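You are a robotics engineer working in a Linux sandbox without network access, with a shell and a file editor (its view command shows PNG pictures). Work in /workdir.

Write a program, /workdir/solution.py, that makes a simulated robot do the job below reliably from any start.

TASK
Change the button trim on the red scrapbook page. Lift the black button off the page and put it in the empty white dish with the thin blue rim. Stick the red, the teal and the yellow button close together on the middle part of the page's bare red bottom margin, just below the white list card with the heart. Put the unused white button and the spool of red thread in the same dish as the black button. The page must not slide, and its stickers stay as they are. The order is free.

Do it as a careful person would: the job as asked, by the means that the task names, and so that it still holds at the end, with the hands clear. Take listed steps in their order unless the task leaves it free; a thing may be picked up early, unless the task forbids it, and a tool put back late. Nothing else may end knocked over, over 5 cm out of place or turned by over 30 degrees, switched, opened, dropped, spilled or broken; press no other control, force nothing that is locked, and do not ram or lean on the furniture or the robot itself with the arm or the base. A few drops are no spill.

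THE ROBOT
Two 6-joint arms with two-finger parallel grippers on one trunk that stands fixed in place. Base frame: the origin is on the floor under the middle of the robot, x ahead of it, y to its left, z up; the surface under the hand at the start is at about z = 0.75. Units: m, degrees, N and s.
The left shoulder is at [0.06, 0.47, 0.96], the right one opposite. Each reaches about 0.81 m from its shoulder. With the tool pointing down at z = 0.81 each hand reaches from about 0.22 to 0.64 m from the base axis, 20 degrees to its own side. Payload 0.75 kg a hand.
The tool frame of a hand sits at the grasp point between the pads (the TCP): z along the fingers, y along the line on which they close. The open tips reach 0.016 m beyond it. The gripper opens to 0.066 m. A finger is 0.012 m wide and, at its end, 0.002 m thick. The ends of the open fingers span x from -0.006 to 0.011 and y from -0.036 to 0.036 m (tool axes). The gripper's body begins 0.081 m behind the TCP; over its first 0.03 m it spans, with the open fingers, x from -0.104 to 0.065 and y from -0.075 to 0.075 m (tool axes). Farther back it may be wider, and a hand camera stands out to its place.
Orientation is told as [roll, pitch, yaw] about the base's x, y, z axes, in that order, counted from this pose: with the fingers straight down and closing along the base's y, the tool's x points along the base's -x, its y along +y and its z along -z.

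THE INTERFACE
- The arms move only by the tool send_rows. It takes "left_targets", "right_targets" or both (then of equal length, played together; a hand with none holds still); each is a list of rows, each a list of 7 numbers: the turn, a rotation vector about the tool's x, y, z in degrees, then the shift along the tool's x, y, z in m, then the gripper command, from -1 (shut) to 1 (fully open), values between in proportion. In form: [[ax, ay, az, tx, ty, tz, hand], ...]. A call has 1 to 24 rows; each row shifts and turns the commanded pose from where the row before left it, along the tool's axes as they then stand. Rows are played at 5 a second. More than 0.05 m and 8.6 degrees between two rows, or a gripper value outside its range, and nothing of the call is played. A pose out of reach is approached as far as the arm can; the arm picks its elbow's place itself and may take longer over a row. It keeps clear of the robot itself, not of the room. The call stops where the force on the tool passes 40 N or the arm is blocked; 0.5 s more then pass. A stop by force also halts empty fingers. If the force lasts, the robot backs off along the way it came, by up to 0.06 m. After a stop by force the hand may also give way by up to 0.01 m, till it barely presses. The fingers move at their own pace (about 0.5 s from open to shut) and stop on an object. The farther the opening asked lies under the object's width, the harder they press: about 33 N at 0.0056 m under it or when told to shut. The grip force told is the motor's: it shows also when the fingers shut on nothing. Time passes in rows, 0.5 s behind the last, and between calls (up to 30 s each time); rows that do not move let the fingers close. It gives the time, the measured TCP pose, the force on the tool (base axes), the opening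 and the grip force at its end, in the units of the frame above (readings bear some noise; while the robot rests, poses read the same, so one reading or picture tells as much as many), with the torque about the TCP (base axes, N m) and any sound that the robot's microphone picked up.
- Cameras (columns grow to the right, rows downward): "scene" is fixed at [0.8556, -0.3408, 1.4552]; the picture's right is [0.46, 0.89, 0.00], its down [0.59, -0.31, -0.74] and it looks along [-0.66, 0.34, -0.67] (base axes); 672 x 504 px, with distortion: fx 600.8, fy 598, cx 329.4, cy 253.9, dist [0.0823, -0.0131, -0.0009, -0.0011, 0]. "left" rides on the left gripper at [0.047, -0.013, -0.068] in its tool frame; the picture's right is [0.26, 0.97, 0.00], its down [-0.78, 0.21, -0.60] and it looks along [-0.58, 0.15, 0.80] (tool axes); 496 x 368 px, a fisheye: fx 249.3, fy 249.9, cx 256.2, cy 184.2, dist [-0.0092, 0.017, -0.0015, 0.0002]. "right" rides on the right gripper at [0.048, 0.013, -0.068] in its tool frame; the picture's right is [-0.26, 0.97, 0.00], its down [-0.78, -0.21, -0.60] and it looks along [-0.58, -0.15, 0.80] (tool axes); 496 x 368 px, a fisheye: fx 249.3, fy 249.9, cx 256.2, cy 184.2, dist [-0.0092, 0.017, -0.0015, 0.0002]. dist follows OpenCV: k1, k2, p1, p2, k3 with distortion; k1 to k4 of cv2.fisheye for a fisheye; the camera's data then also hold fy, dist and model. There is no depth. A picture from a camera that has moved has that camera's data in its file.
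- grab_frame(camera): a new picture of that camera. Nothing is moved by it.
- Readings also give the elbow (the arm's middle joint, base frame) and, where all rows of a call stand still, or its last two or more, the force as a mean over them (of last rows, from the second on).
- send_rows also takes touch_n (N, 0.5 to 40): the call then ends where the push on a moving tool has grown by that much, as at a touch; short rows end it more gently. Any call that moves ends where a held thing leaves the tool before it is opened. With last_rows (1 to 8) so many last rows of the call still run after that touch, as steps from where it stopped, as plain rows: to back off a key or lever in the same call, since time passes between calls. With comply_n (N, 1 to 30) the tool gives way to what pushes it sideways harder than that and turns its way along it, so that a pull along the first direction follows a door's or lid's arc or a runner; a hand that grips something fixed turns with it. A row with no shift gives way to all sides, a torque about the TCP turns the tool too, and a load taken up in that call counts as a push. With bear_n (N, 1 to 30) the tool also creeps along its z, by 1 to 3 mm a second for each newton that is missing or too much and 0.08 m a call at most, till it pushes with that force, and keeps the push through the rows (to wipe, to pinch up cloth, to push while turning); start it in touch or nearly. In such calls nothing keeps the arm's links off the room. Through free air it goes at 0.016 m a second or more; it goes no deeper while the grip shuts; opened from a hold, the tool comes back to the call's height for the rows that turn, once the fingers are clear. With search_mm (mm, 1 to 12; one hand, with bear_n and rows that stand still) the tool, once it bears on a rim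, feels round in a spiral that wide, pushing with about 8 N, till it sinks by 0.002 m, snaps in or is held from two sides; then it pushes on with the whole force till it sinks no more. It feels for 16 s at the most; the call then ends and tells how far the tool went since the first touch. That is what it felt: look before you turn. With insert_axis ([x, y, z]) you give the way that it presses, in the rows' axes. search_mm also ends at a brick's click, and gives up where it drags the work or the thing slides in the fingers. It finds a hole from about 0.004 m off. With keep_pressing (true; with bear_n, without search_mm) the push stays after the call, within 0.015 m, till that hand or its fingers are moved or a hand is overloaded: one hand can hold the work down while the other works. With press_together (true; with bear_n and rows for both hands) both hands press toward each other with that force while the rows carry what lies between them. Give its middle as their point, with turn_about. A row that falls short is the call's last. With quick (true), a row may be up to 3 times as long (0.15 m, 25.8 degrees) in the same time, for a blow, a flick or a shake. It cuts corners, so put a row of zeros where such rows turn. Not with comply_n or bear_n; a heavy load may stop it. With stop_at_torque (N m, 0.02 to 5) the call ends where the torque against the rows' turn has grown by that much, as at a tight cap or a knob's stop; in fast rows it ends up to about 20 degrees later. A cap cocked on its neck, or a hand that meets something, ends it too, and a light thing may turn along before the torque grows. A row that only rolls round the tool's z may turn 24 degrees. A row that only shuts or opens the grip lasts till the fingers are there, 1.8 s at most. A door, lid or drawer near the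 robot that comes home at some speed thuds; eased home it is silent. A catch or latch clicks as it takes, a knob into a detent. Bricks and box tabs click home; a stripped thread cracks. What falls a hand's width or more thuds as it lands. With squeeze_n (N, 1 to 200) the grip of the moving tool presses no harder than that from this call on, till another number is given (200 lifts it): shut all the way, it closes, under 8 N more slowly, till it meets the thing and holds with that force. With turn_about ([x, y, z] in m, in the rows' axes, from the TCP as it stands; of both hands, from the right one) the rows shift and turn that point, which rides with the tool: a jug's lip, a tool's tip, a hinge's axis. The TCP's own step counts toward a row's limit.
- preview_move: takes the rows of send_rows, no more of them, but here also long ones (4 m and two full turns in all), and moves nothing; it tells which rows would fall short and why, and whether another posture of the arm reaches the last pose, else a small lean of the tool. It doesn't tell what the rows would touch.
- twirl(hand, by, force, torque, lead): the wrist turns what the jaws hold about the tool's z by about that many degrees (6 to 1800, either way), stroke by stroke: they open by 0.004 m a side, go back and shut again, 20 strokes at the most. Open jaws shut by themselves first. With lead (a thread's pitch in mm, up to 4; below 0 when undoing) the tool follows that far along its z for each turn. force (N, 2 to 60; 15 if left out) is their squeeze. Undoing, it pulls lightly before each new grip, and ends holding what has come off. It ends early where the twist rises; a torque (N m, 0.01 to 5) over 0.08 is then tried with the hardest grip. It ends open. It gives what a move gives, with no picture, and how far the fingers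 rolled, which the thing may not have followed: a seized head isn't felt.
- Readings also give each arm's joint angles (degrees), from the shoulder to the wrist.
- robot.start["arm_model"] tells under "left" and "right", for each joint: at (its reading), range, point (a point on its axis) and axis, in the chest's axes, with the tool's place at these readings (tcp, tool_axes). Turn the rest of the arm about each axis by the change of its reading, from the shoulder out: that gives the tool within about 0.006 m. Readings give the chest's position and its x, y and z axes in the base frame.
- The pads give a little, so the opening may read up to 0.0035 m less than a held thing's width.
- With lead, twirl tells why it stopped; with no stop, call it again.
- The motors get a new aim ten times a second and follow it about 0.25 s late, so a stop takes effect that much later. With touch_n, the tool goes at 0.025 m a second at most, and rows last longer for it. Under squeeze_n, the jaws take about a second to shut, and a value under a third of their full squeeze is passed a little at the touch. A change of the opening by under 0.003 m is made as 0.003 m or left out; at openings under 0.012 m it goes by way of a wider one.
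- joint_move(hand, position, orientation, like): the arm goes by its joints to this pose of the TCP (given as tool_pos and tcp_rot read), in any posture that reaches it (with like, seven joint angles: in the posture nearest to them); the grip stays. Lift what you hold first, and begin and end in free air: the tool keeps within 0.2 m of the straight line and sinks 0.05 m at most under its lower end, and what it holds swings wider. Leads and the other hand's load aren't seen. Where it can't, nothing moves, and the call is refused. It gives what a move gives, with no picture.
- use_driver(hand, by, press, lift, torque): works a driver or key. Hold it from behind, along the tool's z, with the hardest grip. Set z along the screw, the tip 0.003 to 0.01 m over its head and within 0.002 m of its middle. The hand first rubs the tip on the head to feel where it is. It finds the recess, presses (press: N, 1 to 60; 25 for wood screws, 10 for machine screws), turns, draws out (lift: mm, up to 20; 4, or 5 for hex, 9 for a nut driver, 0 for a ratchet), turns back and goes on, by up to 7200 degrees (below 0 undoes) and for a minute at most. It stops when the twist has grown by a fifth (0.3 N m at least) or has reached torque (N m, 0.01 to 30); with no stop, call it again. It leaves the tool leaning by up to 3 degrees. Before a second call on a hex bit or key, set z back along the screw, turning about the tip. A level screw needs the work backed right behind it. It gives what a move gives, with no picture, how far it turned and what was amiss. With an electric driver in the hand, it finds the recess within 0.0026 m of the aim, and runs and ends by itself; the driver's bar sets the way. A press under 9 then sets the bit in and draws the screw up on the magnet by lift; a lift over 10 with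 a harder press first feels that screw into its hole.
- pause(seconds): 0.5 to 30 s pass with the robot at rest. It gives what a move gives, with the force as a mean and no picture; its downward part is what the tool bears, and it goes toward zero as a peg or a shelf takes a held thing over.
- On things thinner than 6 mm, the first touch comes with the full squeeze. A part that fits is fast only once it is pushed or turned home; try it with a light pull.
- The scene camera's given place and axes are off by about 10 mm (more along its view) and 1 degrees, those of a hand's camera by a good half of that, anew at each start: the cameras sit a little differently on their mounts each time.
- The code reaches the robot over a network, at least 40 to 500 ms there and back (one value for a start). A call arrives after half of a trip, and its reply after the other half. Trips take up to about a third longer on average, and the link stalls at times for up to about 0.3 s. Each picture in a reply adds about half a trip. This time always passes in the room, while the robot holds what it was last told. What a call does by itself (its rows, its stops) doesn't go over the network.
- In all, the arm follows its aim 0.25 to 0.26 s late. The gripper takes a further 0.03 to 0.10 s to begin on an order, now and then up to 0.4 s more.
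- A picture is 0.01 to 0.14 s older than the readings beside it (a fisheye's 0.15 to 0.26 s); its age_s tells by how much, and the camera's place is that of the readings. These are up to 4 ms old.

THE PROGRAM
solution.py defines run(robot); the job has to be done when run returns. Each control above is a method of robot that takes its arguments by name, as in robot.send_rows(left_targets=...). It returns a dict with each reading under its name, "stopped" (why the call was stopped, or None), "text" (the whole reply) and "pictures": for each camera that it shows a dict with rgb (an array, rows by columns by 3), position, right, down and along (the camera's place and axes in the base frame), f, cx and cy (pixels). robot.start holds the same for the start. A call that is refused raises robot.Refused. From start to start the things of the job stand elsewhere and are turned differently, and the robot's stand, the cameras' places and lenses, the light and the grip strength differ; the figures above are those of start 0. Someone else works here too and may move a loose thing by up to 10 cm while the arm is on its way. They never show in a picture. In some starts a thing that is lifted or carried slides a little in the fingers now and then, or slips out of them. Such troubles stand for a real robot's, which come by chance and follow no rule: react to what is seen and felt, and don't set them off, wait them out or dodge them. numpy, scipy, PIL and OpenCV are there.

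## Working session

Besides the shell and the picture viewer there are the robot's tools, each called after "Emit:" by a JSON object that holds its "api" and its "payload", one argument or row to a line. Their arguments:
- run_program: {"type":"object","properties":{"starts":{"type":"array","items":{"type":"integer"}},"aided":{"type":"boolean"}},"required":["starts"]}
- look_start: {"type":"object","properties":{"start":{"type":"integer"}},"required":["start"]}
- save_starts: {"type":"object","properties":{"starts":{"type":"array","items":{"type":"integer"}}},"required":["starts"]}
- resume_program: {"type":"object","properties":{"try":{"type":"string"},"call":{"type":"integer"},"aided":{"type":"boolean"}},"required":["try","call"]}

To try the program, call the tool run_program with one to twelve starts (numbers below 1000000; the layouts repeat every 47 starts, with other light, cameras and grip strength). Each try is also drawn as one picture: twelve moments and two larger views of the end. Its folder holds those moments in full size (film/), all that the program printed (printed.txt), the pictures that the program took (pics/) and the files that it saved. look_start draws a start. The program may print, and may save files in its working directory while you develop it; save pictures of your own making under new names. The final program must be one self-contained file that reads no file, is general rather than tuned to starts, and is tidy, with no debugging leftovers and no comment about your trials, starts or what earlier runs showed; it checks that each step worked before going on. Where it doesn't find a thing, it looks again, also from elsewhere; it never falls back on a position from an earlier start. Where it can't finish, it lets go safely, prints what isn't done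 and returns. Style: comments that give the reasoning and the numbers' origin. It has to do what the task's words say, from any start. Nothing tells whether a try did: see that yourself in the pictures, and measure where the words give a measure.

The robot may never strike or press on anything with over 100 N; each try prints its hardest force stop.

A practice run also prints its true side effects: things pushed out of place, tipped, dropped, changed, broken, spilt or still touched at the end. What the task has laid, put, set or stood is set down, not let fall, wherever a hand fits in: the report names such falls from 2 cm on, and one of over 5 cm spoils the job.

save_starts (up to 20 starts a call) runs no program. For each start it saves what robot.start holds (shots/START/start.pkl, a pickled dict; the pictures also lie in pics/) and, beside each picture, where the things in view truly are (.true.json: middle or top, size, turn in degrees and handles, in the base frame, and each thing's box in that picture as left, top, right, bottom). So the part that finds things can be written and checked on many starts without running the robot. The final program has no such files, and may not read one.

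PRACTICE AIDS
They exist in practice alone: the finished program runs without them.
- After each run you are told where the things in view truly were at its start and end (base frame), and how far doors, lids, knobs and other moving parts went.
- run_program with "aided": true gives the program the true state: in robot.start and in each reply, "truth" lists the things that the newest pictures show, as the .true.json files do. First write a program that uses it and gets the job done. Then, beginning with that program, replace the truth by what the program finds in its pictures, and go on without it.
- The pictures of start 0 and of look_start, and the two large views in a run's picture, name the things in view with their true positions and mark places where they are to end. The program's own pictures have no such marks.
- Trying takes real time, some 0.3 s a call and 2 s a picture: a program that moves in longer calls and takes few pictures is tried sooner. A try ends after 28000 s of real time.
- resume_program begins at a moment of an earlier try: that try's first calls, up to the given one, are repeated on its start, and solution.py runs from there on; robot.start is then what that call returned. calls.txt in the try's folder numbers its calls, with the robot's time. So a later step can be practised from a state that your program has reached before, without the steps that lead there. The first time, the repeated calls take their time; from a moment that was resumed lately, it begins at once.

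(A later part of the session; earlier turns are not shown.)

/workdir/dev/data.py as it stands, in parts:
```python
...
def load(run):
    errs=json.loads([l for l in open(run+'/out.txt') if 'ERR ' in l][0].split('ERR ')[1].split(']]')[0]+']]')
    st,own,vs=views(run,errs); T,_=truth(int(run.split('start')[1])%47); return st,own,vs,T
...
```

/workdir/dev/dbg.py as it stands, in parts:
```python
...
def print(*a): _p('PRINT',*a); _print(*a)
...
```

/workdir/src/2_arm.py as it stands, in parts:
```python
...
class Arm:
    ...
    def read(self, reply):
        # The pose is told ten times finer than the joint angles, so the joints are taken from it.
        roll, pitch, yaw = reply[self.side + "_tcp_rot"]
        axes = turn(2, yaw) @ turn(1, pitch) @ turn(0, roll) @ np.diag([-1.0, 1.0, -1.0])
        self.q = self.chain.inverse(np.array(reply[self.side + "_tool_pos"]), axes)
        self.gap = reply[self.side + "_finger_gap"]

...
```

```bash
cd /workdir; cat src/7_bench.py src/6_plan.py; cat dev/exp9.py dev/dbg.py
```

```text
# ---------------------------------------------------------------- knowing the table

WHOLE_TABLE = (0.45, 0.0), np.array([0.28, 0.45])      # middle and half size of what the hands can reach
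NEARBY = 0.12           # someone may move a thing by up to 0.1 m
SURE = 0.5              # a likeness above that of the scraps and the print
FAINT = 0.35            # one that is worth a closer look: white on white may show no better from afar
CARD = TABLE + 0.0016   # the top of the list card, on which the black button lies


class Bench:
    """The arms, the cameras and what they have seen on the table."""

    def __init__(self, robot):
        self.robot, self.page = robot, None
        self.arms = [Arm(robot, side) for side in ("left", "right")]
        self.active, self.first_views = self.arms[0], []
        self.scene = SceneCamera(robot.start["pictures"]["scene"])
        self.dish, self.spool = Dish("dish", 0.11, 0.024), Spool()
        self.black, self.white = Button("black button", 0.023, (0, 0), dark=True), Button("white button", 0.03, (0, 0))
        self.red, self.teal = Button("red button", 0.025, (0.98, 0.08)), Button("teal button", 0.023, (-0.49, 0.05))
        self.yellow = Button("yellow button", 0.028, (0.25, -0.89))
        # The spool comes before the red button, whose search must leave out the red thread.
        self.things = [self.dish, self.spool, self.black, self.white, self.red, self.teal, self.yellow]

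    def around(self, *but):
        """The things that a hand has to keep clear of."""
        return [thing for thing in self.things if thing.xy is not None and thing not in but]

    def overview(self):
        return View(self.robot.grab_frame(camera="scene")["pictures"]["scene"], self.scene)

    def travel(self, arm, tip, axes):
        """Take the tips to a point: an empty hand above the spool's height, a load no higher than it must go."""
        load = arm.load
        cruise, hanging = (TABLE + 0.04, load.GRIP_HEIGHT) if load else (TABLE + 0.075, 0.0)
        if self.spool.xy is None:
            cruise += 0.04
        for tries_left in (2, 1, 0):
            try:
                return arm.follow(lowest_route(arm, arm.joints(tip, axes), self.around(load), cruise, hanging))
            except Halt:        # mostly the joints' friction, which the robot takes for a force
                if not tries_left:
                    raise

    def park(self, arm):
        """Beside the shoulder, out of the other arm's way and of the scene camera's view."""
        tip = np.array([0.3, 0.42 * arm.outward, 1.0])
        if np.linalg.norm(arm.tip - tip) > 0.05:
            arm.opening = FULL_GAP
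            self.travel(arm, tip, leaning(-70 * arm.outward, 10))

    def use(self, arm):
        """Make this the arm that works, with the other out of its way."""
        self.park(self.arms[arm is self.arms[0]])
        self.active = arm
        return arm

    def look_from(self, arm, xy, back, aside, z, turned, tilt):
        """A picture of xy, taken from nearer the shoulder and to one side, with the hand turned inward."""
        radial = bearing(xy - arm.chain.shoulder[:2])
        while True:
            tip = at(xy - back * unit(radial) + aside * arm.outward * unit(radial + 90), z)
            axes = leaning(radial - turned * arm.outward, tilt)
            if arm.joints(tip, axes)[2] > 45:
                break
            back, tilt = back + 0.01, min(tilt + 1, 42)
        tip[2] += max(0.0, 0.02 - headroom(tip + hand_points(arm.opening) @ axes.T, self.around(arm.load), 0.02))
        self.travel(arm, tip, axes)
        return arm.look()

    def find_page(self):
        """A first place of the page: from the scene camera, else from the hands' cameras high over the table."""
        views = [self.overview()]
        for arm, aside in itertools.product(self.arms, (0.0, 0.25)):
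            with contextlib.suppress(Trouble):
                self.page = Page(views)
                return views[0]
            views.append(self.look_from(self.use(arm), np.array([0.6, aside * arm.outward]), 0.15, 0, 1.05, 20, 35))
        self.page = Page(views)
        return views[0]

    def calibrate(self):
        """Show each hand's camera the page in postures like those of the work, and fit. Returns the views."""
        for arm in self.arms:
            self.park(arm)
        calibration, views = Calibration([*self.arms, self.scene]), [self.find_page()]
        calibration.add(views[0], self.page)
        margin = self.page.world((0, -0.1))
        for arm in sorted(self.arms, key=lambda arm: -apart(margin, arm.chain.shoulder)):
            own = [self.use(arm).look()]
            # Heights, sides, turns and tilts differ, so that each joint's offset shows in its own way.
            for stand in ((0.22, -0.05, 1.0, 30, 20), (0.12, 0.1, 0.93, 50, 25), (0.08, 0.08, 0.85, 20, 32),
                          (0.08, -0.03, 0.85, 45, 32), (0.12, -0.08, 0.92, 20, 30)):
                with contextlib.suppress(Halt):
                    own.append(self.look_from(arm, margin, *stand))
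            calibration.fingers[arm] = find_fingers(own)
            for view in own:
                view.place()
                view.valid = view.usable_pixels()
                calibration.add(view, self.page)
            if calibration.links(arm) < 2:
                raise Trouble(f"the {arm.side} camera's pictures of the page do not match")
            views += own
        calibration.solve()
        self.page = Page(views)
        if self.page.refine(views) < SURE:
            raise Trouble("the page's margin is not to be made out")
        return views

    def in_dish(self, xy):
        return xy is not None and self.dish.xy is not None and apart(xy, self.dish.xy) < self.dish.radius - 0.01

    def floor_at(self, xy):
        if self.in_dish(xy):
            return self.dish.surface(apart(xy, self.dish.xy))
        if self.page.covers(xy):
            return PAPER if self.page.bare(self.page.local(xy), 0.002) > 0.5 else CARD
        return TABLE

    def note(self, thing, xy, seen):
        """Record where a thing is; the dish takes its contents along."""
        if thing is self.dish:
            for other in self.around(thing):
                if self.in_dish(other.xy):
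                    other.xy = other.xy + xy - thing.xy
        else:
            thing.floor = self.floor_at(xy)
        thing.xy, thing.seen = xy, seen

    def likeliest(self, thing, views, middle, half, least=SURE, decoys=()):
        """The place in a patch of these views that looks like the thing, or None."""
        twins = [self.spool.xy] if thing is self.red and self.spool.xy is not None else []
        xy, likeness = thing.locate(views, middle, half, self.page, [*twins, *decoys])
        return xy if likeness > least else None

    def spot(self, thing, views, middle, half):
        """Look for a thing in a patch of these views and note its place; tells whether it was there."""
        xy = self.likeliest(thing, views, middle, half)
        if xy is not None:
            self.note(thing, xy, seen=True)
        return xy is not None

    def confirm(self, thing, view, middle, half):
        """Like spot, for one close view: here the thing's holes have to show, too."""
        if thing is self.dish:
            return self.spot(thing, [view], middle, half)
        # Its colour may not tell (red on red, white on white); then the holes do, unless they are another's.
        alone = middle is thing.xy and all(apart(other.xy, middle) > 0.018 for other in self.around(thing, self.dish))
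        # Holes match by 0.7 and more, print on scraps by up to 0.5; black on black they may be fainter than that.
        for guess, least in ((self.likeliest(thing, [view], middle, half), 0.2 if thing.dark else 0.6),
                             (middle if alone else None, 0.6)):
            xy = None if guess is None else thing.centre(view, guess, self.floor_at(guess) + thing.height, least)
            if xy is not None:
                self.note(thing, xy, seen=True)
                return True
        return False

    def clutter(self, spots, half):
        """How uneven the table looks about each spot, as a range of log brightness, in the view where it is least."""
        points, ranges = at(spots[:, None] + Grid((0, 0), half, 0.003).xy.reshape(-1, 2), TABLE), []
        for view in self.first_views:
            rgb, shown = view.colours(points)
            ranges.append(np.where(shown.all(1), np.ptp(np.log(rgb + 8), axis=1).max(-1), np.inf))
        return np.min(ranges, 0)

    def watch(self, arm):
        """A new picture from this hand; it also tells whether the tall things still stand where they did."""
        view = arm.look()
        for thing in self.around(arm.load):
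            if thing in (self.dish, self.spool) and apart(thing.xy, arm.tip) < 0.25:
                self.spot(thing, [view], thing.xy, NEARBY)
        return view

    def examine(self, thing, xy):
        """Close pictures about xy from up to three sides. Returns the one that shows the thing, or None."""
        arm = self.active
        if not arm.load:
            arm = self.use(min(self.arms, key=lambda arm: apart(xy, arm.chain.shoulder) - 0.1 * (arm is self.active)))
            arm.opening = FULL_GAP
        for back, aside, height, turned in ((0.0, 0.0, 0.07, 40), (0.05, 0.0, 0.13, 10), (-0.03, -0.04, 0.1, 70)):
            z = TABLE + (arm.load.GRIP_HEIGHT + 0.04 if arm.load else height)
            with contextlib.suppress(Halt):
                view = self.look_from(arm, xy, back, aside, z, turned, 34)
                if any(self.confirm(thing, view, xy, NEARBY) for _ in thing.postures()):
                    return view
        return None

    def leads(self, thing):
        """Places where a thing may be: its last, then what looks like it from afar as the hands scan the table."""
        tried, views = [], []
        if thing.xy is not None:
            tried.append(thing.xy)
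            yield thing.xy
        stands = itertools.product(self.arms, ((0.36, 0.28), (0.52, 0.28), (0.66, 0.08), (0.5, 0.05), (0.34, 0.05)))
        for arm, (x, y) in [(None, (0, 0)), *(() if self.active.load else stands)]:
            if arm:
                self.use(arm).opening = FULL_GAP
                with contextlib.suppress(Halt):
                    view = self.look_from(arm, np.array([x, y * arm.outward]), 0.06, 0.0, TABLE + 0.13, 40, 34)
                    views = [*views[-2:], view]
            wide = views + [self.overview()]
            for _ in thing.postures():
                xy = self.likeliest(thing, wide, *WHOLE_TABLE, FAINT, tried)
                if xy is not None:
                    tried.append(xy)
                    yield xy

    def search(self, thing):
        """Look for a thing anew, till a close picture shows it. Returns that picture."""
        for xy in self.leads(thing):
            view = self.examine(thing, xy)
            if view:
                return view
        raise Unseen(f"the {thing.name} is not to be seen")

    def survey(self):
        self.first_views = self.calibrate()
        self.black.floor = CARD
        for thing in self.things:
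            if not self.spot(thing, self.first_views, *WHOLE_TABLE):
                thing.xy = self.likeliest(thing, self.first_views, *WHOLE_TABLE, FAINT)
        # The tall things have to be known before a hand goes low.
        for thing in (self.dish, self.spool):
            if not thing.seen:
                with contextlib.suppress(Unseen):
                    self.search(thing)
# ---------------------------------------------------------------- poses and routes

PLATFORM_FRONT, PLATFORM_TOP = 0.178, 0.83      # the robot's own deck, which overhangs the table's near edge
TILTS = (24, 28, 32, 35, 38)                    # at 38 degrees the hand's underside is 28 mm above the tips
HOPELESS = 30                                   # the cost of a stance that touches something

Stance = collections.namedtuple("Stance", "cost heading")


def hand_points(opening):
    """Points along the edges of the hand that may touch something, in the tool frame, from the tips."""
    finger = [(FINGER[3], (-0.022, 0.005, -0.045)), (FINGER[1], (0.022, 0.028, -0.042)), (FINGER[3], FINGER[1])]
    # The rail that the fingers ride on, the camera above it and the housing under it, within the given outline.
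    body = [((-0.035, 0, -0.081), (-0.035, 0.075, -0.081)), ((0.035, 0, -0.081), (0.035, 0.075, -0.081)),
            ((0.065, 0, -0.081), (0.065, 0.035, -0.081)), ((0.055, 0, -0.062), (0.055, 0.03, -0.062)),
            ((-0.104, 0, -0.097), (-0.104, 0.025, -0.097)), ((-0.112, 0.025, -0.12), (-0.06, 0.025, -0.085))]
    half = np.vstack([np.linspace(a, b, 7) + (0, opening / 2, 0) for a, b in finger]
                     + [np.linspace(a, b, 5) for a, b in body])
    return np.vstack([half, half * (1, -1, 1)]) - TIP


def headroom(points, things, margin):
    """The least height of the points above the things, and the deck, that lie within margin of them."""
    ground = np.where(points[:, 0] < PLATFORM_FRONT + margin, PLATFORM_TOP, 0.0)
    for thing in things:
        distance = apart(points, thing.xy)
        ground = np.maximum(ground, (distance < thing.radius + margin) * thing.surface(distance + margin))
    return (points[:, 2] - ground).min()


def strain(q):
    """How awkward a posture is: 0 at ease, infinite where it will not do.

    Near a straight elbow the joints' friction reads as a force of 40 N and stops the arm; near a straight
    wrist the two rolls swing about; the rolls end at 175 degrees.
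    """
    _, _, elbow, forearm_roll, wrist, hand_roll = q
    if not (28 < elbow < 150 and 18 < wrist < 115 and max(abs(forearm_roll), abs(hand_roll)) < 165):
        return np.inf
    return (max(55 - elbow, 0) / 10) ** 2 + (max(elbow - 125, 0) / 15) ** 2 + (max(34 - wrist, 0) / 7) ** 2


def best_stance(arm, tip, opening, things, tilt, dislike=lambda heading: 0.0):
    """The heading in which this arm has the most ease and room with its fingertips at tip."""
    best, points = Stance(np.inf, 0), hand_points(opening)
    radial = bearing(tip - arm.chain.shoulder)
    for offset in range(-120, 121, 4):
        axes = leaning(radial + offset, tilt)
        # Headings turned toward the robot keep the hand's bulk off the deck, and need no long roll between them.
        cost = min(((offset * arm.outward + 35) / 70) ** 2, 1.5)
        cost += strain(arm.joints(tip, axes)) + dislike(radial + offset)
        if cost < best.cost:
            placed = tip + points @ axes.T
            cost += sum(price for margin, price in ((0.015, 1), (0.008, 3), (0.003, HOPELESS))
                        if headroom(placed, things, margin) < margin / 3)
            best = min(best, Stance(cost, radial + offset))
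    return best


def route(arm, goal, things, cruise, hanging, bow):
    """Joint vectors that take the tips to those of goal, at the height cruise or over what is higher.

    The way bows out to the left by bow, and the load hangs that far under the tips. The three wrist joints
    turn evenly, which keeps them off their ends; the other three carry the tips.
    """
    start, end = arm.tip, arm.pose(goal)[0]
    count = int(max((apart(start, end) + 2 * abs(bow)) / 0.025, abs(goal - arm.q)[3:].max() / 7)) + 2
    postures, line = np.linspace(arm.q, goal, count), np.linspace(start, end, count)
    line[:, :2] += bow * np.sin(np.linspace(0, np.pi, count))[:, None] * unit(bearing(end - start) + 90)

    def carry(q, tip):
        for _ in range(3):
            q = q + np.r_[np.clip(np.linalg.solve(arm.levers(q)[:, :3], tip - arm.pose(q)[0]), -15, 15), 0, 0, 0]
        return q

    points = hand_points(arm.gap)
    for q, tip in zip(postures, line):
        placed = tip + points @ arm.pose(carry(q, tip))[1].T - hanging * UP
        # The arm tracks its path within about 12 mm.
        tip[2] += max(0.0, cruise - tip[2], 0.014 - min(headroom(placed, things, 0.02), placed[:, 2].min() - TABLE))
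    # Climb early and come down late, at 45 degrees.
    line[:, 2] = (line[:, 2] - np.maximum(apart(line[:, None], line) - 0.025, 0)).max(1)
    return [carry(q, tip) for q, tip in zip(postures, line)] + [goal]


def lowest_route(arm, goal, things, cruise, hanging):
    """Straight; but a load goes round what is tall where it can, as it might not survive a fall from there."""
    def cost(path):
        return sum(max(arm.pose(q)[0][2] - hanging - TABLE - 0.045, 0) for q in path)

    best = route(arm, goal, things, cruise, hanging, 0.0)
    for bow in (0.03, -0.03, 0.06, -0.06, 0.1, -0.1, 0.14, -0.14):
        if arm.load and cost(best) > 0.005:
            path = route(arm, goal, things, cruise, hanging, bow)
            if cost(path) < cost(best) - 0.005 and all(40 < q[2] < 145 for q in path):
                best = path
    return best

# ---- experiment: let each thing fall at the dish's rim first
_deliver=Job.deliver; _dropped=set()
def _truth(j,label):
    rep=j.robot.grab_frame(camera=j.active.side); T=rep.get('truth',[]); T=T['things'] if isinstance(T,dict) else T
    d=[t for t in T if t['name']=='bead dish']; d=np.array(d[0]['centre']) if d else at(j.dish.xy,0)
    _p('TRUTH',label,'dish',_mm(d),[(t['name'][:6],round(t['size'][0]*1e3),round(float(apart(t['centre'],d))*1e3),round(t['centre'][2]*1e3)) for t in T if t['name'] in('self-adhesive button','thread spool') and apart(t['centre'],d)<0.12])
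def deliver(self,thing):
    if thing not in _dropped:
        _dropped.add(thing); rng=np.random.default_rng(int(abs(self.dish.xy[0])*1e6)+len(_dropped))
        try:
            if not thing.seen: self.search(thing)
            arm,tilt,spot=self.plan(thing); hold=self.take(arm,thing,tilt)
            for k in range(30):
                r,a=rng.uniform(0.042,0.066),rng.uniform(0,360); xy=self.dish.xy+r*unit(a); tip=at(xy,TABLE+0.04+thing.GRIP_HEIGHT)
                st=best_stance(arm,tip,0.04,self.around(thing),tilt)
                if st.cost<8: break
            axes=leaning(st.heading,tilt); self.travel(arm,tip,axes); arm.load=None; arm.grip(FULL_GAP); _p('DROP',thing.name,'r %.0f a %.0f'%(apart(arm.tip,self.dish.xy)*1e3,a))
            self.note(thing,arm.tip[:2],seen=False); arm.rise(0.05); _truth(self,thing.name)
        except Trouble as t:
            self.learn(t); self.let_go(self.active); thing.seen=False
    _deliver(self,thing); _p('DELIVERED',thing.name,self.is_done(thing))
Job.deliver=deliver
_push=Job.push_dish
def push_dish(self,thing):
    a=self.dish.xy; _push(self,thing); _p('PUSHED for',thing.name,_mm(self.dish.xy-a),'planned',_mm(self.dish_pushed)); _truth(self,'pushed')
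Job.push_dish=push_dish


# ---- development wrapper
import pickle as _pk, sys as _sys, json as _json, traceback as _tb, time as _time
np.set_printoptions(precision=2,suppress=True,linewidth=220)
class _Rec:
    def __init__(s,r): s._r=r; s.start=r.start; s.Refused=r.Refused; s.log=[]; s.t=0
    def __getattr__(s,n):
        def f(**k):
            rep=getattr(s._r,n)(**k); s.log.append((n,k,rep)); s.t=rep.get('time',s.t)
            if rep.get('stopped'): _p('   STOP',rep['stopped'])
            return rep
        return f
_R=[None]; _F=[None]
def _p(*a): _F[0].write('%4d %5.0f '%(len(_R[0].log),_R[0].t)+' '.join(str(x) for x in a)+'\n'); _F[0].flush()
def _mm(v): return None if v is None else np.round(np.asarray(v)*1e3,1)
def _wrap(cls,name,fmt):
    f=getattr(cls,name)
    def g(*a,**k):
        r=f(*a,**k); m=fmt(r,*a,**k)
        if m: _p(m)
        return r
    setattr(cls,name,g)
_wrap(Thing,'locate',lambda r,s,v,m,h,*a:'  locate %s %s %.2f n%d'%(s.name,_mm(r[0]),r[1],len(v)))
_wrap(Thing,'centre',lambda r,s,v,xy,z,*a,**k:'  centre %s d%s'%(s.name,None if r is None else _mm(r-xy)))
_wrap(Page,'refine',lambda r,s,v:'  page %.2f %s %.1f'%(r,_mm(s.middle),s.yaw))
_wrap(Calibration,'solve',lambda r,s:'ERR '+_json.dumps([o.errors.round(3).tolist() for o in s.owners])+' links %s'%[s.links(o) for o in s.owners])
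_wrap(Arm,'aim',lambda r,s,g,t:'  aim miss %.1f h %.1f q %s'%(r*1e3,(s.tip[2]-g[2])*1e3,s.q.round()))
_wrap(Arm,'sink',lambda r,s,z:'  sink %.1f tip %s'%((s.tip[2]-z)*1e3,_mm(s.tip)))
_wrap(Arm,'press',lambda r,s,z,*a,**k:'  press dz %.1f tip %s'%((s.tip[2]-z)*1e3,_mm(s.tip)))
_wrap(Arm,'grip',lambda r,s,o,**k:'  grip %.1f -> %.1f tip %s'%(o*1e3,s.gap*1e3,_mm(s.tip)))
_wrap(Job,'plan',lambda r,s,t:'PLAN %s %s tilt %s relay %s'%(t.name,r[0].side,r[1],r[2]))
_wrap(Job,'take',lambda r,s,a,t,*x:'TOOK %s hold %s'%(t.name,_mm(r)))
_wrap(Job,'put',lambda r,s,a,t,*x:'PUT %s at %s uv %s dish %s'%(t.name,_mm(t.xy),_mm(s.page.local(t.xy)),_mm(t.xy-s.dish.xy)))
_wrap(Job,'stick',lambda r,s,t:'STUCK %s at %s uv %s'%(t.name,_mm(t.xy),_mm(s.page.local(t.xy))))
_print=print
def print(*a): _p('PRINT',*a); _print(*a)
_run=run
def run(robot):
    rec=_R[0]=_Rec(robot); _F[0]=open('out.txt','w')
    try: _run(rec)
    except BaseException: _p(_tb.format_exc()); raise
    finally:
        _p('END cpu %.0f'%_time.process_time()); _F[0].close(); _pk.dump((robot.start,rec.log),open('log.pkl','wb'))
_wrap(Job,'turn_over',lambda r,s,t:'TURNED %s (fallen was %s)'%(t.name,t.fallen))
```

```bash
cd /workdir; cat src/5_things.py src/3_calib.py
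```

```text
# ---------------------------------------------------------------- the loose things

class Flat:
    """A view flattened at one height, in millimetres, for asking what lies around every second point of it."""

    RIM = 60        # the widest circle that is asked for

    def __init__(self, view, grid, z):
        self.view, self.xy = view, grid.xy[::2, ::2]
        rgb, valid = grid.picture(view, z)
        rgb[~valid] = np.nan
        self.red, self.blue = tints(rgb)
        # Log brightness, 0 for the white table, which fills the brightest tenth of any picture.
        self.light = np.log((rgb.max(-1) + 8) / np.percentile(view.rgb.max(-1), 90))
        rays = at(self.xy, z) - view.position
        distance = np.linalg.norm(rays, axis=-1)
        self.pixel = distance * np.sqrt(distance / abs(rays[..., 2])) / view.focal[0]       # what a pixel covers
        self.slant = apart(rays, (0, 0)) / abs(rays[..., 2])

    def around(self, image, radius, count=24):
        """The image's values at count places on a circle about each point, along the first axis."""
        padded, (rows, columns) = np.pad(image, self.RIM, constant_values=np.nan), image.shape
        steps = self.RIM + np.round(1000 * radius * unit(np.arange(count) * 360 / count)).astype(int)
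        return np.stack([padded[i:i + rows:2, j:j + columns:2] for i, j in steps])

    def tinted(self, tint):
        """1 where the colour has the given hue, though gloss may halve its strength; no tint stands for grey."""
        strength = np.hypot(*tint)
        if not strength:
            return ramp(np.hypot(self.red, self.blue), 0.3, 0.17)       # lamps and cameras tinge a grey by 0.1
        along = (self.red * tint[0] + self.blue * tint[1]) / strength
        across = (self.red * tint[1] - self.blue * tint[0]) / strength
        return ramp(along / strength, 0.3, 0.5) * ramp(abs(across), 0.35, 0.2)

    def pale(self):
        """1 for white, even in the hand's shadow, which leaves a third of the light."""
        return self.tinted((0, 0)) * ramp(self.light, -1.5, -1.1)

    def even(self, radius):
        """Like around: 1 where the circle is within 15 % of its mean brightness."""
        light = self.around(self.light, radius)
        return ramp(abs(light - share(light)), 0.3, 0.15)

    def darkest(self):
        return cv2.erode(np.nan_to_num(self.light, nan=9), np.ones((3, 3))) + 0 * self.light


def share(evidence, least=0.5):
    """Mean over a circle; NaN where less than that part of the circle is in view."""
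    count = np.isfinite(evidence).sum(0)
    return np.nansum(evidence, 0) / np.where(count >= least * len(evidence), count, np.nan)


class Thing:
    """Something round. xy is its last known place, floor the height that it stands on, and seen tells
    whether a picture has shown it there.

    The fingertips take it GRIP_HEIGHT above its floor and GRIP_AHEAD beyond its middle, come down with
    ROOM to spare on either side, and let it go RELEASE above its new floor.
    """

    dark = False

    def __init__(self, name, diameter, height):
        self.name, self.radius, self.height = name, diameter / 2, height
        self.widths = diameter, diameter        # the least and the most that the jaws may find of it
        self.xy, self.floor, self.seen = None, TABLE, False
        self.rest(fallen=False)

    @property
    def top(self):
        return self.floor + self.height

    def surface(self, distance):
        """The height of its top at this distance from its middle."""
        return self.top

    def rest(self, fallen):
        """Take it to be upright, or as it may come to lie after a slip."""
        self.fallen = fallen

    def postures(self):
        """Steps through the two ways in which it may rest; it stays in the one at which the caller stops."""
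        for _ in range(2):
            yield
            self.rest(not self.fallen)

    def askew(self, heading):
        """By how many degrees jaws of this heading miss the way in which it has to be taken."""
        return 0.0

    def locate(self, views, middle, half, page, avoid=()):
        """Its likeliest place within a patch and how likely that is, from 0 to 1; sharper views count more."""
        grid = Grid(middle, np.asarray(half) + self.radius + 0.006, 0.001)
        total, weights = 0, 1e-9
        for view in views:
            flat = Flat(view, grid, self.top)
            likeness = self.likeness(flat, page)
            weight = np.isfinite(likeness) * np.minimum(0.0012 / flat.pixel, 1) ** 3
            total, weights = total + np.nan_to_num(likeness) * weight, weights + weight
        score = total / (weights + 0.05) * (abs(flat.xy - np.asarray(middle)[:2]) <= half).all(-1)
        for spot in avoid:
            score[apart(flat.xy, spot) < 0.02] = 0
        best = np.unravel_index(score.argmax(), score.shape)
        return flat.xy[best], score[best]

    def centre(self, view, xy, z, least=0.15):
        """Its middle, to a fraction of a millimetre, within 7 mm of xy with its top at height z; or None.

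        The holes give it: whatever shows through them differs from the plain face around them. The match
        runs up to 1 and must reach least.
        """
        plain = self.radius - 0.003
        grid, patch = Grid(xy, plain + 0.007, 0.0002), Grid((0, 0), plain, 0.0002)
        rgb, valid = grid.picture(view, z)
        smooth = cv2.medianBlur(rgb.astype(np.uint8), 2 * round(2.5 * self.HOLE / grid.step) + 1)
        contrast = abs(np.log((rgb + 8) / (smooth + 8.0))).mean(-1)
        odd = np.float32(valid * ramp(contrast, self.HOLE_CONTRAST / 5, self.HOLE_CONTRAST))
        scores = []
        for angle in range(0, 90, 10):
            distance = apart(patch.xy[..., None, :], self.HOLE_RING * unit(angle + np.arange(4) * 90)).min(-1)
            holes, face = distance < self.HOLE, (distance > self.HOLE) & (apart(patch.xy, (0, 0)) < plain)
            scores.append(cv2.filter2D(odd, -1, holes / holes.sum() - 2 * face / face.sum()))
        score = np.max(scores, 0) * (apart(grid.xy, xy) < 0.007)
        return grid.xy.reshape(-1, 2)[score.argmax()] if score.max() > least else None


class Button(Thing):
    """5.5 mm thick, with four holes. tint is as tints() gives it.

    Fallen, it lies on its face and shows a pale ring of glue from 0.6 to 0.95 of its radius.
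    """

    HOLE, HOLE_RING, HOLE_CONTRAST = 0.00115, 0.0038, 0.2
    # It is let go just clear of the page: while it is both held and stuck, the arm's tremor would move the page.
    GRIP_HEIGHT, GRIP_AHEAD, ROOM, RELEASE = 0.0025, 0.0, 0.0045, 0.0035

    def __init__(self, name, diameter, tint, dark=False):
        self.tint, self.dark, self.white = tint, dark, not (dark or any(tint))
        super().__init__(name, diameter, 0.0055)

    def rest(self, fallen):
        self.fallen = fallen and not self.white     # the white one looks much the same from either side

    def likeness(self, flat, page):
        colour, darkest = flat.tinted(self.tint), flat.darkest()
        if not any(self.tint):
            colour *= abs(self.dark - ramp(flat.light, -1.3, -0.95))
        if self.fallen:
            return self.back_likeness(flat, colour)
        face = flat.around(flat.light, 0.0078)      # between the holes and the raised rim
        plain = share(flat.around(colour, 0.0078) * flat.around(colour, 0.75 * self.radius) * flat.even(0.0078))
        if self.white:      # white on white shows only by the ring of shade around it, 5 to 20 % deep
            beyond = flat.around(flat.light, self.radius + 0.01)
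            shade = np.minimum(face, beyond + 0.04) - flat.around(darkest, self.radius + 0.001)
            outline = share(ramp(shade, 0.02, 0.07) * ramp(abs(beyond - share(beyond)), 0.4, 0.2)) ** 3
            outline *= ramp(share(face) - share(flat.around(darkest, 0.003)), 0.01, 0.06)
            plain *= ramp(share(face) - share(flat.around(flat.light, 0.001, 4)), 0.5, 0.3)     # no dark hub
        else:
            outline = share(1 - flat.around(colour, self.radius + 0.005)) ** 2
        # Four dark spots a quarter turn apart, at any of six turns, with the face's own colour between them.
        spots = flat.around(darkest, self.HOLE_RING).reshape(4, 6, *face.shape[1:]).max(0)
        between = np.roll(flat.around(flat.light, self.HOLE_RING), 3, 0).reshape(4, 6, *face.shape[1:]).mean(0)
        holes = np.nan_to_num(ramp((np.minimum(between, share(face)) - spots).max(0), 0.05, 0.3))
        # The page's print has all colours, so there the holes have to show.
        unprinted = ~page.covers(flat.xy, 0.005) | self.dark
        likeness = np.fmax(unprinted * plain * outline * (0.7 + 0.3 * holes), 0.75 * plain ** 4 * holes)
        return likeness * page.blank(flat.xy) if self.white else likeness

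    def back_likeness(self, flat, colour):
        """Its colour within the ring, which is evenly pale and some 10 % less blue than the table."""
        ring = 0.77 * self.radius
        core = share(flat.around(colour, 0.001) * flat.around(colour, 0.4 * self.radius))
        pale = share(flat.around(flat.pale(), ring) * flat.even(ring))
        beige = ramp(share(flat.around(flat.blue, self.radius + 0.005) - flat.around(flat.blue, ring)), 0.02, 0.05)
        return (core * pale) ** 3 * beige

    def centre(self, view, xy, z, least=0.15):
        """Fallen, the ring gives the middle. Either way, the ring has to bear out which side is up."""
        if self.fallen:
            grid, patch = Grid(xy, self.radius + 0.007, 0.0004), Grid((0, 0), 0.014, 0.0004)
            core, disc = (apart(patch.xy, (0, 0)) < part * self.radius for part in (0.57, 0.9))
            ring, light = disc & ~core, np.log(grid.picture(view, z)[0].min(-1) + 8)
            score = cv2.filter2D(light, -1, ring / ring.sum() - core / core.sum())
            middle = grid.xy.reshape(-1, 2)[(score * (apart(grid.xy, xy) < 0.007)).argmax()]
        else:
            middle = super().centre(view, xy, z, least)
        if middle is None:
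            return None
        circles = np.multiply.outer((0.001, 0.005, 0.77 * self.radius), unit(np.arange(0, 360, 15)))
        rgb, shown = view.colours(at(middle + circles, z))
        hub, core, ring = np.log(rgb.min(-1) + 8)[:, shown.all(0)]
        # In its darkest channel the ring is brighter than the core by 0.7 and more; a face varies by under 0.3.
        ringed = (ring > core + 0.4).sum() > 0.8 * len(ring)
        # One large dark spot, such as the spool's hole, covers the places of all four holes, but the hub as well.
        blotted = (ring > hub + 0.5).sum() > 0.5 * len(ring)
        return middle if (ringed if self.fallen else not (ringed or blotted)) else None


class Spool(Thing):
    """43 mm long: red thread, 25 mm thick and 32 mm long, between white flanges of 28 mm with a hole.

    It stands, but after a slip it may lie along the compass direction axis; its top is then taken to be at
    the height of that axis, where its outline is widest.
    """

    HOLE, HOLE_RING, HOLE_CONTRAST = 0.00325, 0.0, 1.0      # the hole is far darker than any shade on the top

    def __init__(self):
        super().__init__("spool", 0.028, 0.043)
        self.widths, self.axis = (0.017, 0.028), 0.0        # the jaws sink into the thread as far as its core

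    def rest(self, fallen):
        self.fallen = fallen
        self.radius, self.height = (0.026, 0.014) if fallen else (0.014, 0.043)
        # The leaning pads cross its middle a little above the tips. Lying, it may come down on a button.
        self.GRIP_HEIGHT, self.GRIP_AHEAD, self.ROOM, self.RELEASE = (
            (0.008, 0.003, 0.0, 0.007) if fallen else (0.018, 0.005, 0.01, -0.0005))

    def surface(self, distance):
        return self.top + self.fallen * self.height

    def askew(self, heading):
        return self.fallen * abs(wrap(2 * (heading - self.axis))) / 2

    def likeness(self, flat, page):
        return self.lying_likeness(flat, page) if self.fallen else self.standing_likeness(flat, page)

    def standing_likeness(self, flat, page):
        plain = share(flat.around(flat.pale(), 0.009) * flat.even(0.009))
        depth = share(flat.around(flat.light, 0.009)) - flat.around(flat.light, 0.001, 4).max(0)
        # Seen aslant, the thread shows beside the top; from straight above, the hole is black.
        toward = flat.view.position[:2] - flat.xy
        toward /= np.linalg.norm(toward, axis=-1)[..., None] + 1e-9
        (thread, seen), (left, _), (right, _) = (
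            flat.view.colours(at(flat.xy + 0.012 * toward + aside * toward[..., ::-1] * (1, -1), self.floor + 0.014))
            for aside in (0, 0.02, -0.02))
        thread = redness(thread) * (1 - 0.6 * np.maximum(redness(left), redness(right)))
        aslant = np.where(seen, thread * ramp(depth, 0.03, 0.2), np.nan)
        likeness = plain * np.where(flat.slant > 0.25, aslant, ramp(depth, 0.5, 1.0))
        return likeness * np.where(page.covers(flat.xy), 0.6, 1) * page.blank(flat.xy)

    @staticmethod
    def lying_likeness(flat, page):
        """A red patch that is longer than the red button is wide. Seen well aslant, a standing spool is one, too."""
        red = ramp(flat.red, 0.35, 0.6) * ramp(flat.blue, -0.45, -0.25)
        ends = np.nan_to_num(flat.around(red, 0.015)).reshape(2, 12, *flat.slant.shape).min(0)
        patch = share(flat.around(red, 0.009)) ** 2 * ramp(ends.mean(0), 0.1, 0.4)
        on_white = share(flat.around(flat.pale(), 0.025)) ** 2
        return np.where(flat.slant < 0.7, patch * on_white * ~page.covers(flat.xy), np.nan)

    def centre(self, view, xy, z, least=0.15):
        """Lying, the oblong of its thread gives the middle and the axis; the red button would fill 60 % of it."""
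        if not self.fallen:
            return super().centre(view, xy, z, least)
        grid, patch = Grid(xy, 0.034, 0.0005), Grid((0, 0), 0.027, 0.0005)
        rgb, valid = grid.picture(view, z)
        angles, scores = range(0, 180, 5), []
        for angle in angles:
            beyond = (abs(patch.xy @ turn(2, angle)[:2, :2]) - (0.016, 0.013)).max(-1)
            thread, edge = beyond < 0, (beyond > 0) & (beyond < 0.004)
            scores.append(cv2.filter2D(np.float32(valid * redness(rgb)), -1, thread / thread.sum() - edge / edge.sum()))
        score = (np.array(scores) - 0.6) / 0.4 * (apart(grid.xy, xy) < 0.007)
        best = np.unravel_index(score.argmax(), score.shape)
        if score[best] <= least:
            return None
        self.axis = angles[best[0]]
        return grid.xy[best[1:]]


class Dish(Thing):
    """A shallow white bowl; found by touch, its flat bottom is 8 mm above the table and 60 mm wide."""

    BOTTOM, FLAT = 0.008, 0.03

    def surface(self, distance):
        return self.floor + np.interp(distance, (self.FLAT, self.radius), (self.BOTTOM, self.height))

    def likeness(self, flat, page):
        """The blue rim is thinner than a pixel: it shows as a faint dark line around an even white wall."""
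        white = flat.tinted((0, 0)) * ramp(flat.light, -1.6, -1.2)
        inside, farther_in = (flat.around(flat.light, self.radius - inset, 36) for inset in (0.0055, 0.0105))
        line = inside - flat.around(flat.darkest(), self.radius - 0.001, 36)
        rim = ramp(line, 0.04, 0.14) * ramp(abs(inside - farther_in), 0.2, 0.1)
        # Fingers that are over it hide most of the rim; away from its known place, a short arc may be a shadow's.
        known = self.xy is not None and apart(flat.xy, self.xy) < 0.015
        rim = share(rim * flat.around(white, self.radius - 0.0055, 36), np.where(known, 0.3, 0.55))
        return rim ** 2 * np.nan_to_num(share(flat.around(white, 0.038)), nan=1)
# ---------------------------------------------------------------- calibration

def finger_outline(view, errors, shifts=0.0):
    """Pixels along the edges of both open fingers, and the normals that point off them.

    With an array of shifts for the camera, there is one outline for each.
    """
    position, axes = view.owner.mount(errors)
    pixels, normals = [], []
    for side in (1, -1):
        corners = (FINGER + [0, view.gap / 2, 0]) * [1, side, 1]
        for first, count in ((0, 10), (2, 6), (3, 12)):
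            a, b = corners[first], corners[first + 1]
            points = a + np.linspace(0.15, 0.85, count)[:, None] * (b - a)
            edge = view.pixels((points - position - shifts) @ axes)
            along = np.gradient(edge, axis=-2) * side
            pixels.append(edge)
            normals.append(along[..., ::-1] * [-1, 1] / np.linalg.norm(along, axis=-1)[..., None])
    return np.concatenate(pixels, -2), np.concatenate(normals, -2)


def find_fingers(views):
    """Find the open fingers' edges in one hand's pictures and fit the camera's mount to them.

    Returns the misfit (pixels) as a function of that arm's errors.
    """
    view, arm = views[0], views[0].owner
    # The background changes from picture to picture and is mostly light; the black fingers stay.
    light = np.percentile([v.rgb.max(2) for v in views], 75, axis=0).astype(np.float32)
    light = np.minimum(light / np.median(light[:80, 150:350]), 0.8)
    blurred = cv2.GaussianBlur(light, (0, 0), 1.5)
    # First a plain search, to four times the mount's given error; a millimetre is 3 pixels at the fingertips.
    best = []
    for depth in range(-24, 25, 2):
        shifts = at(Grid((0, 0), 20, 1).xy.reshape(-1, 2), depth)
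        edge, normals = finger_outline(view, arm.errors, shifts[:, None] / 1000)
        step = (sample(blurred, edge + 3 * normals) - sample(blurred, edge - 3 * normals)).mean(1)
        best.append((step.max(), shifts[step.argmax()]))
    contrast, shift = max(best, key=lambda entry: entry[0])
    if contrast < 0.15:
        raise Trouble(f"the {arm.side} camera does not show its fingers")

    def with_mount(mount):
        return np.r_[arm.errors[:6], mount]

    mount, sharp = np.r_[shift, 0, 0, 0], cv2.GaussianBlur(light, (0, 0), 0.7)
    for width in (6, 4, 3, 2):
        edge, normals = finger_outline(view, with_mount(mount))
        offsets = np.arange(-width, width + 0.01, 0.1)
        across = edge[:, None] + offsets[:, None] * normals[:, None]
        step = sample(sharp, across + 0.7 * normals[:, None]) - sample(sharp, across - 0.7 * normals[:, None])
        found = edge + offsets[step.argmax(1)][:, None] * normals

        def misfit(errors, found=found, normals=normals):
            return ((finger_outline(view, errors)[0] - found) * normals).sum(1)

        mount = least_squares(lambda m: np.r_[misfit(with_mount(m)) / 0.5, m / arm.SPREAD[6:]], mount, loss="soft_l1").x
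    arm.errors = with_mount(mount)
    return misfit


class Calibration:
    """Fits the joints' offsets and the cameras' mounts so that all pictures agree on the flat page."""

    def __init__(self, owners):
        self.owners, self.views, self.pairs, self.fingers = owners, [], [], {}
        self.sift = cv2.SIFT_create(1500, contrastThreshold=0.02)

    def describe(self, view, page):
        """Features of the page's print: place, ray, descriptor, and whether each is on the red paper."""
        grid = Grid(page.middle, 0.21, 0.0007)
        rgb, valid = grid.picture(view, PAPER)
        valid &= page.covers(grid.xy, 0.02)
        mask = cv2.erode(valid.astype(np.uint8), np.ones((15, 15), np.uint8))
        points, descriptors = self.sift.detectAndCompute(rgb.mean(2).astype(np.uint8), mask)
        if len(points) < 20:
            return None
        xy = grid.corner + grid.step * np.array([point.pt[::-1] for point in points])
        rays = (at(xy, PAPER) - view.position) @ view.axes
        red = cv2.blur((rgb[..., 0] > 1.4 * rgb[..., 1:].max(2)).astype(np.float32), (15, 15))
        on_paper = red[tuple(np.round((xy - grid.corner) / grid.step).astype(int).T)] > 0.6
        return xy, rays / np.linalg.norm(rays, axis=1)[:, None], descriptors, on_paper

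    @staticmethod
    def match(a, b):
        """Rays of the same spots of print in two views, or None."""
        pairs = np.array([(m.queryIdx, m.trainIdx) for m, second in cv2.BFMatcher().knnMatch(a[2], b[2], k=2)
                          if m.distance < 0.75 * second.distance and apart(a[0][m.queryIdx], b[0][m.trainIdx]) < 0.07])
        if len(pairs) < 20:
            return None
        _, agree = cv2.findHomography(a[0][pairs[:, 0]] * 1000, b[0][pairs[:, 1]] * 1000, cv2.RANSAC, 1.5)
        if agree is None or agree.sum() < 20:
            return None
        pairs = pairs[agree[:, 0] > 0]
        on_paper = a[3][pairs[:, 0]]
        pairs = np.vstack([part[::len(part) // 30 + 1] for part in (pairs[on_paper], pairs[~on_paper])])
        return a[1][pairs[:, 0]], b[1][pairs[:, 1]], a[3][pairs[:, 0]]

    def add(self, view, page):
        view.features = self.describe(view, page)
        if view.features is None:
            return
        for other in self.views:
            rays = self.match(view.features, other.features)
            if rays is not None:
                self.pairs.append((view, other, *rays))
        self.views.append(view)

    def links(self, owner):
        """How many pairs of this owner's own views share print."""
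        return sum(a.owner is owner and b.owner is owner for a, b, *_ in self.pairs)

    def misfit(self, vector):
        errors = dict(zip(self.owners, np.split(vector, np.cumsum([len(o.errors) for o in self.owners])[:-1])))
        poses = {view: view.owner.camera_pose(view.q, errors[view.owner]) for view in self.views}
        parts = []
        for a, b, rays_a, rays_b, on_paper in self.pairs:
            spots, slopes, pixel = [], [], []
            for view, rays in ((a, rays_a), (b, rays_b)):
                position, rays = poses[view][0], rays @ poses[view][1].T
                slopes.append(rays[:, :2] / rays[:, 2:])
                spots.append(position[:2] + (PAPER - position[2]) * slopes[-1])
                pixel.append((PAPER - position[2]) / rays[:, 2] / view.focal[0])
            gap, parallax, noise = spots[0] - spots[1], slopes[0] - slopes[1], 0.5 * np.hypot(*pixel)
            # Print off the red paper lies at an unknown height: leave out what a height would explain.
            height = ~on_paper * (gap * parallax).sum(1) / ((parallax ** 2).sum(1) + (noise / 0.005) ** 2)
            parts.append(((gap - height[:, None] * parallax) / noise[:, None]).ravel())
        parts += [misfit(errors[arm]) / 0.3 for arm, misfit in self.fingers.items()]
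        return np.concatenate(parts + [errors[owner] / owner.SPREAD for owner in self.owners])

    def solve(self):
        vector = np.concatenate([owner.errors for owner in self.owners])
        vector = least_squares(self.misfit, vector, loss="soft_l1", max_nfev=25, ftol=1e-5).x
        for owner in self.owners:
            owner.errors, vector = vector[:len(owner.errors)], vector[len(owner.errors):]
        for view in self.views:
            view.place()
```

```bash
cd /workdir; grep -n -E "PRINT|DROP|TRUTH|TURNED|DELIVERED|END|PLAN" runs/038_start145/out.txt | cut -c1-220; grep -n -E "PRINT|DROP|TRUTH|TURNED|DELIVERED|END" runs/038_start171/out.txt | cut -c1-220; cat dev/exp8.py
```

```text
10:  28    57 PLAN yellow button right tilt 32 relay None
26:  50   113 DROP yellow button r 56 a 42
27:  53   116 TRUTH yellow button dish [335.  -2. 762.] [('self-a', 28, 81, 753)]
41:  86   181 TURNED yellow button (fallen was True)
45:  89   190 PLAN yellow button left tilt 32 relay None
75: 124   240 DELIVERED yellow button True
76: 124   240 PLAN red button left tilt 32 relay None
87: 141   270 DROP red button r 50 a 236
88: 145   275 TRUTH red button dish [335.  -2. 762.] [('self-a', 25, 15, 761)]
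91: 147   277 PLAN red button left tilt 32 relay None
121: 185   331 DELIVERED red button True
122: 185   331 PLAN teal button left tilt 35 relay None
133: 199   355 DROP teal button r 64 a 153
134: 202   359 TRUTH teal button dish [335.  -2. 762.] [('self-a', 23, 83, 753)]
148: 229   410 TURNED teal button (fallen was True)
186: 274   492 PRINT the teal button is not to be seen
187: 274   492 DELIVERED teal button False
188: 274   492 PLAN black button left tilt 35 relay None
192: 280   518 PRINT the black button is not where it seemed to be
195: 289   543 PLAN black button left tilt 35 relay None
203: 305   583 PRINT the black button does not show between the fingers
206: 314   608 PLAN black button left tilt 35 relay None
210: 319   628 PRINT the black button is not where it seemed to be
213: 327   652 PLAN black button left tilt 35 relay None
249: 446   839 PRINT the fingers do not come down squarely beside the black button
252: 453   861 PLAN black button left tilt 35 relay None
288: 570  1040 PRINT the fingers do not come down squarely beside the black button
291: 577  1062 PLAN black button left tilt 35 relay None
327: 696  1243 PRINT the fingers do not come down squarely beside the black button
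330: 703  1265 PLAN black button left tilt 35 relay None
366: 823  1448 PRINT the fingers do not come down squarely beside the black button
367: 825  1451 DELIVERED black button False
368: 825  1451 PLAN white button right tilt 32 relay None
380: 844  1494 DROP white button r 61 a 354
381: 847  1498 TRUTH white button dish [335.  -2. 762.] [('self-a', 30, 83, 753)]
384: 849  1500 PLAN white button right tilt 32 relay None
405: 879  1558 DELIVERED white button True
406: 879  1558 PLAN spool right tilt 32 relay None
417: 895  1588 DROP spool r 49 a 347
418: 898  1592 TRUTH spool dish [335.  -2. 762.] [('self-a', 30, 15, 761), ('thread', 28, 10, 772)]
425: 902  1598 DELIVERED spool True
450: 915  1620 DELIVERED yellow button True
451: 915  1620 DELIVERED red button True
452: 915  1620 PLAN teal button left tilt 35 relay None
481: 950  1684 PRINT the teal button has been moved
484: 954  1690 PLAN teal button right tilt 32 relay None
527:1015  1774 DELIVERED teal button True
528:1015  1774 PLAN black button left tilt 38 relay None
565:1077  1886 DELIVERED black button True
566:1077  1886 DELIVERED white button True
567:1077  1886 DELIVERED spool True
578:1084  1902 PRINT The job is done.
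579:1084  1902 END cpu 73
27:  54   128 DROP yellow button r 55 a 252
28:  57   132 TRUTH yellow button dish [391.  65. 762.] [('self-a', 28, 78, 753)]
45:  95   206 TURNED yellow button (fallen was True)
80: 139   287 DELIVERED yellow button True
91: 154   319 DROP red button r 46 a 101
92: 158   324 TRUTH red button dish [391.  65. 762.] [('self-a', 25, 18, 761)]
125: 196   384 DELIVERED red button True
141: 221   431 DROP teal button r 47 a 89
142: 224   434 TRUTH teal button dish [391.  65. 762.] [('self-a', 23, 20, 761)]
175: 259   489 DELIVERED teal button True
193: 293   564 DROP black button r 42 a 167
194: 296   568 TRUTH black button dish [391.  65. 762.] [('self-a', 23, 21, 760)]
197: 298   570 DELIVERED black button True
210: 317   608 DROP white button r 53 a 298
211: 321   613 TRUTH white button dish [391.  65. 762.] [('self-a', 23, 21, 760), ('self-a', 30, 62, 765)]
246: 360   694 PRINT the white button is not to be seen
247: 360   694 DELIVERED white button False
259: 374   725 DROP spool r 59 a 220
260: 378   731 TRUTH spool dish [391.  65. 762.] [('self-a', 23, 21, 760), ('self-a', 30, 62, 765), ('thread', 28, 75, 771)]
286: 406   783 DELIVERED spool True
336: 449   883 DELIVERED yellow button True
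337: 449   883 DELIVERED red button True
338: 449   883 DELIVERED teal button True
339: 449   883 DELIVERED black button True
380: 493   977 PRINT the white button is not to be seen
381: 493   977 DELIVERED white button False
382: 493   977 DELIVERED spool True
432: 537  1080 DELIVERED yellow button True
433: 537  1080 DELIVERED red button True
434: 537  1080 DELIVERED teal button True
435: 537  1080 DELIVERED black button True
470: 575  1158 PRINT the white button is not to be seen
471: 575  1158 DELIVERED white button False
472: 575  1158 DELIVERED spool True
522: 620  1267 PRINT Not done: white button.
523: 620  1267 END cpu 176
_survey=Job.survey
def survey(j):
    _survey(j)
    for t in (j.teal,j.yellow,j.red,j.black):
        for i in range(3):
            try:
                if not t.seen: j.search(t)
                j.turn_over(t); break
            except Trouble as e: print(e); j.let_go(j.active); t.seen=False
    _p('UPSET DONE')
Job.survey=survey
```

```bash
cd /workdir; sed -n 134,152p runs/038_start145/out.txt | cut -c1-200; cat > dev/t25.py <<'E'
import pickle,sys,glob,re
for f in sorted(glob.glob('runs/*/out.txt')):
    L=open(f).read().split('\n')
    idx=[int(l.split()[0]) for l in L if 'TURNED' in l]
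    if not idx: continue
    try: st,log=pickle.load(open(f.replace('out.txt','log.pkl'),'rb'))
    except Exception as e: print(f,'nolog'); continue
    for n in idx:
        s=''
        for name,k,rep in log[n-9:n]:
            if name!='send_rows': continue
            side='left' if 'left_targets' in k else 'right'
            s+=' %s%.1f'%('sq%g:'%k['squeeze_n'] if 'squeeze_n' in k else '',rep[side+'_finger_gap']*1e3)
        print(f[5:-8],n,[l for l in L if 'TURNED' in l and int(l.split()[0])==n][0].split('TURNED')[1][:14],s)
E
python3 dev/t25.py
```

```text
 202   359 TRUTH teal button dish [335.  -2. 762.] [('self-a', 23, 83, 753)]
 204   362   locate teal button [271.6  29.6] 0.22 n1
 204   362   centre teal button dNone
 204   362   locate teal button [267.6  37.6] 0.90 n1
 206   365   locate dish [340.   4.] 0.70 n1
 206   365   locate teal button [266.   38.8] 0.93 n1
 211   373   aim miss 0.5 h 11.5 q [-55.  45. 101. -76.  30. -60.]
 213   376   sink -0.7 tip [265.8  37.7 751.8]
 215   379   grip 0.0 -> 21.1 tip [265.6  37.6 751.9]
 217   382 TOOK teal button hold [-1.1  0.1  1.6]
 220   392   aim miss 0.3 h 14.7 q [-42.  28.  68. -73.  35. 104.]
 224   402   sink -0.5 tip [461.3 -11.9 761.4]
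 225   403   grip 0.0 -> 21.7 tip [461.3 -12.1 761.4]
 227   406   grip 35.0 -> 34.1 tip [456.2   6.9 758.2]
 229   410 TURNED teal button (fallen was True)
 232   419   locate teal button [520.5 -65.5] 0.00 n1
 232   419   locate teal button [496.5   6.5] 0.09 n1
 232   419   centre teal button dNone
 234   422   locate teal button [578.5 -49.5] 0.00 n1
027_start10 75  teal button (  21.8 21.8 sq2:22.6 22.6 sq20:34.3 34.7 34.7 34.7 34.7
027_start10 105  yellow button  26.9 26.9 26.9 26.9 sq2:27.7 27.7 sq20:39.8 39.8 39.8
027_start10 142  red button (f  24.2 24.2 24.2 sq2:24.6 24.6 sq20:36.3 36.7 36.7 36.7
027_start10 169  black button   21.8 21.8 21.8 21.8 sq2:22.6 22.6 sq20:34.3 34.3 34.3
027_start10 200  yellow button  26.9 26.9 26.9 26.9 sq2:27.3 27.7 sq20:40.6 40.6 40.6
027_start10 296  red button (f  24.2 sq2:24.6 24.6 sq20:36.3 36.7 36.7 36.7 36.7 36.7
027_start10 373  teal button (  21.8 21.8 21.8 21.8 sq2:22.2 22.6 sq20:34.3 34.7 34.7
027_start18 56  teal button (  21.7 21.7 21.7 21.7 sq2:22.5 22.7 sq20:34.5 34.8 34.8
027_start18 86  yellow button  27.0 27.0 27.0 27.0 sq2:27.5 27.5 sq20:39.5 39.5 39.5
027_start18 115  red button (f  23.8 23.8 23.8 23.8 sq2:24.5 24.5 sq20:36.5 36.5 36.5
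027_start18 170  black button   21.7 21.7 21.7 21.7 sq2:22.5 22.5 sq20:33.5 34.5 34.5
027_start18 201  yellow button  26.7 26.7 26.7 26.7 sq2:27.5 27.5 sq20:39.5 39.5 39.5
027_start18 329  red button (f  23.8 23.8 23.8 23.8 sq2:24.5 24.5 sq20:36.5 36.5 36.5
027_start18 400  teal button (  22.0 22.0 22.0 22.0 sq2:22.7 22.5 sq20:34.5 34.5 34.5
027_start6 59  teal button (  21.8 21.8 21.8 21.8 sq2:22.4 22.4 sq20:34.3 34.3 34.3
027_start6 88  yellow button  26.9 26.9 26.9 26.9 sq2:27.5 27.5 sq20:39.4 39.4 39.4
027_start6 127  red button (f  24.1 24.1 24.1 24.1 sq2:24.5 24.5 sq20:37.4 37.4 37.4
027_start6 187  black button   21.8 21.8 21.8 21.8 sq2:22.4 22.4 sq20:34.3 34.7 34.7
027_start6 338  red button (f  24.1 24.1 24.1 24.1 sq2:24.5 24.5 sq20:36.7 36.7 36.7
038_start145 86  yellow button  26.7 26.7 26.7 26.7 sq2:27.6 27.6 sq20:39.4 39.4 39.4
038_start145 229  teal button (  21.1 21.1 21.1 21.1 sq2:21.7 21.7 sq20:34.1 34.7 34.7
038_start171 95  yellow button  27.1 27.1 27.1 27.1 sq2:27.4 27.4 sq20:39.6 39.6 39.6
```

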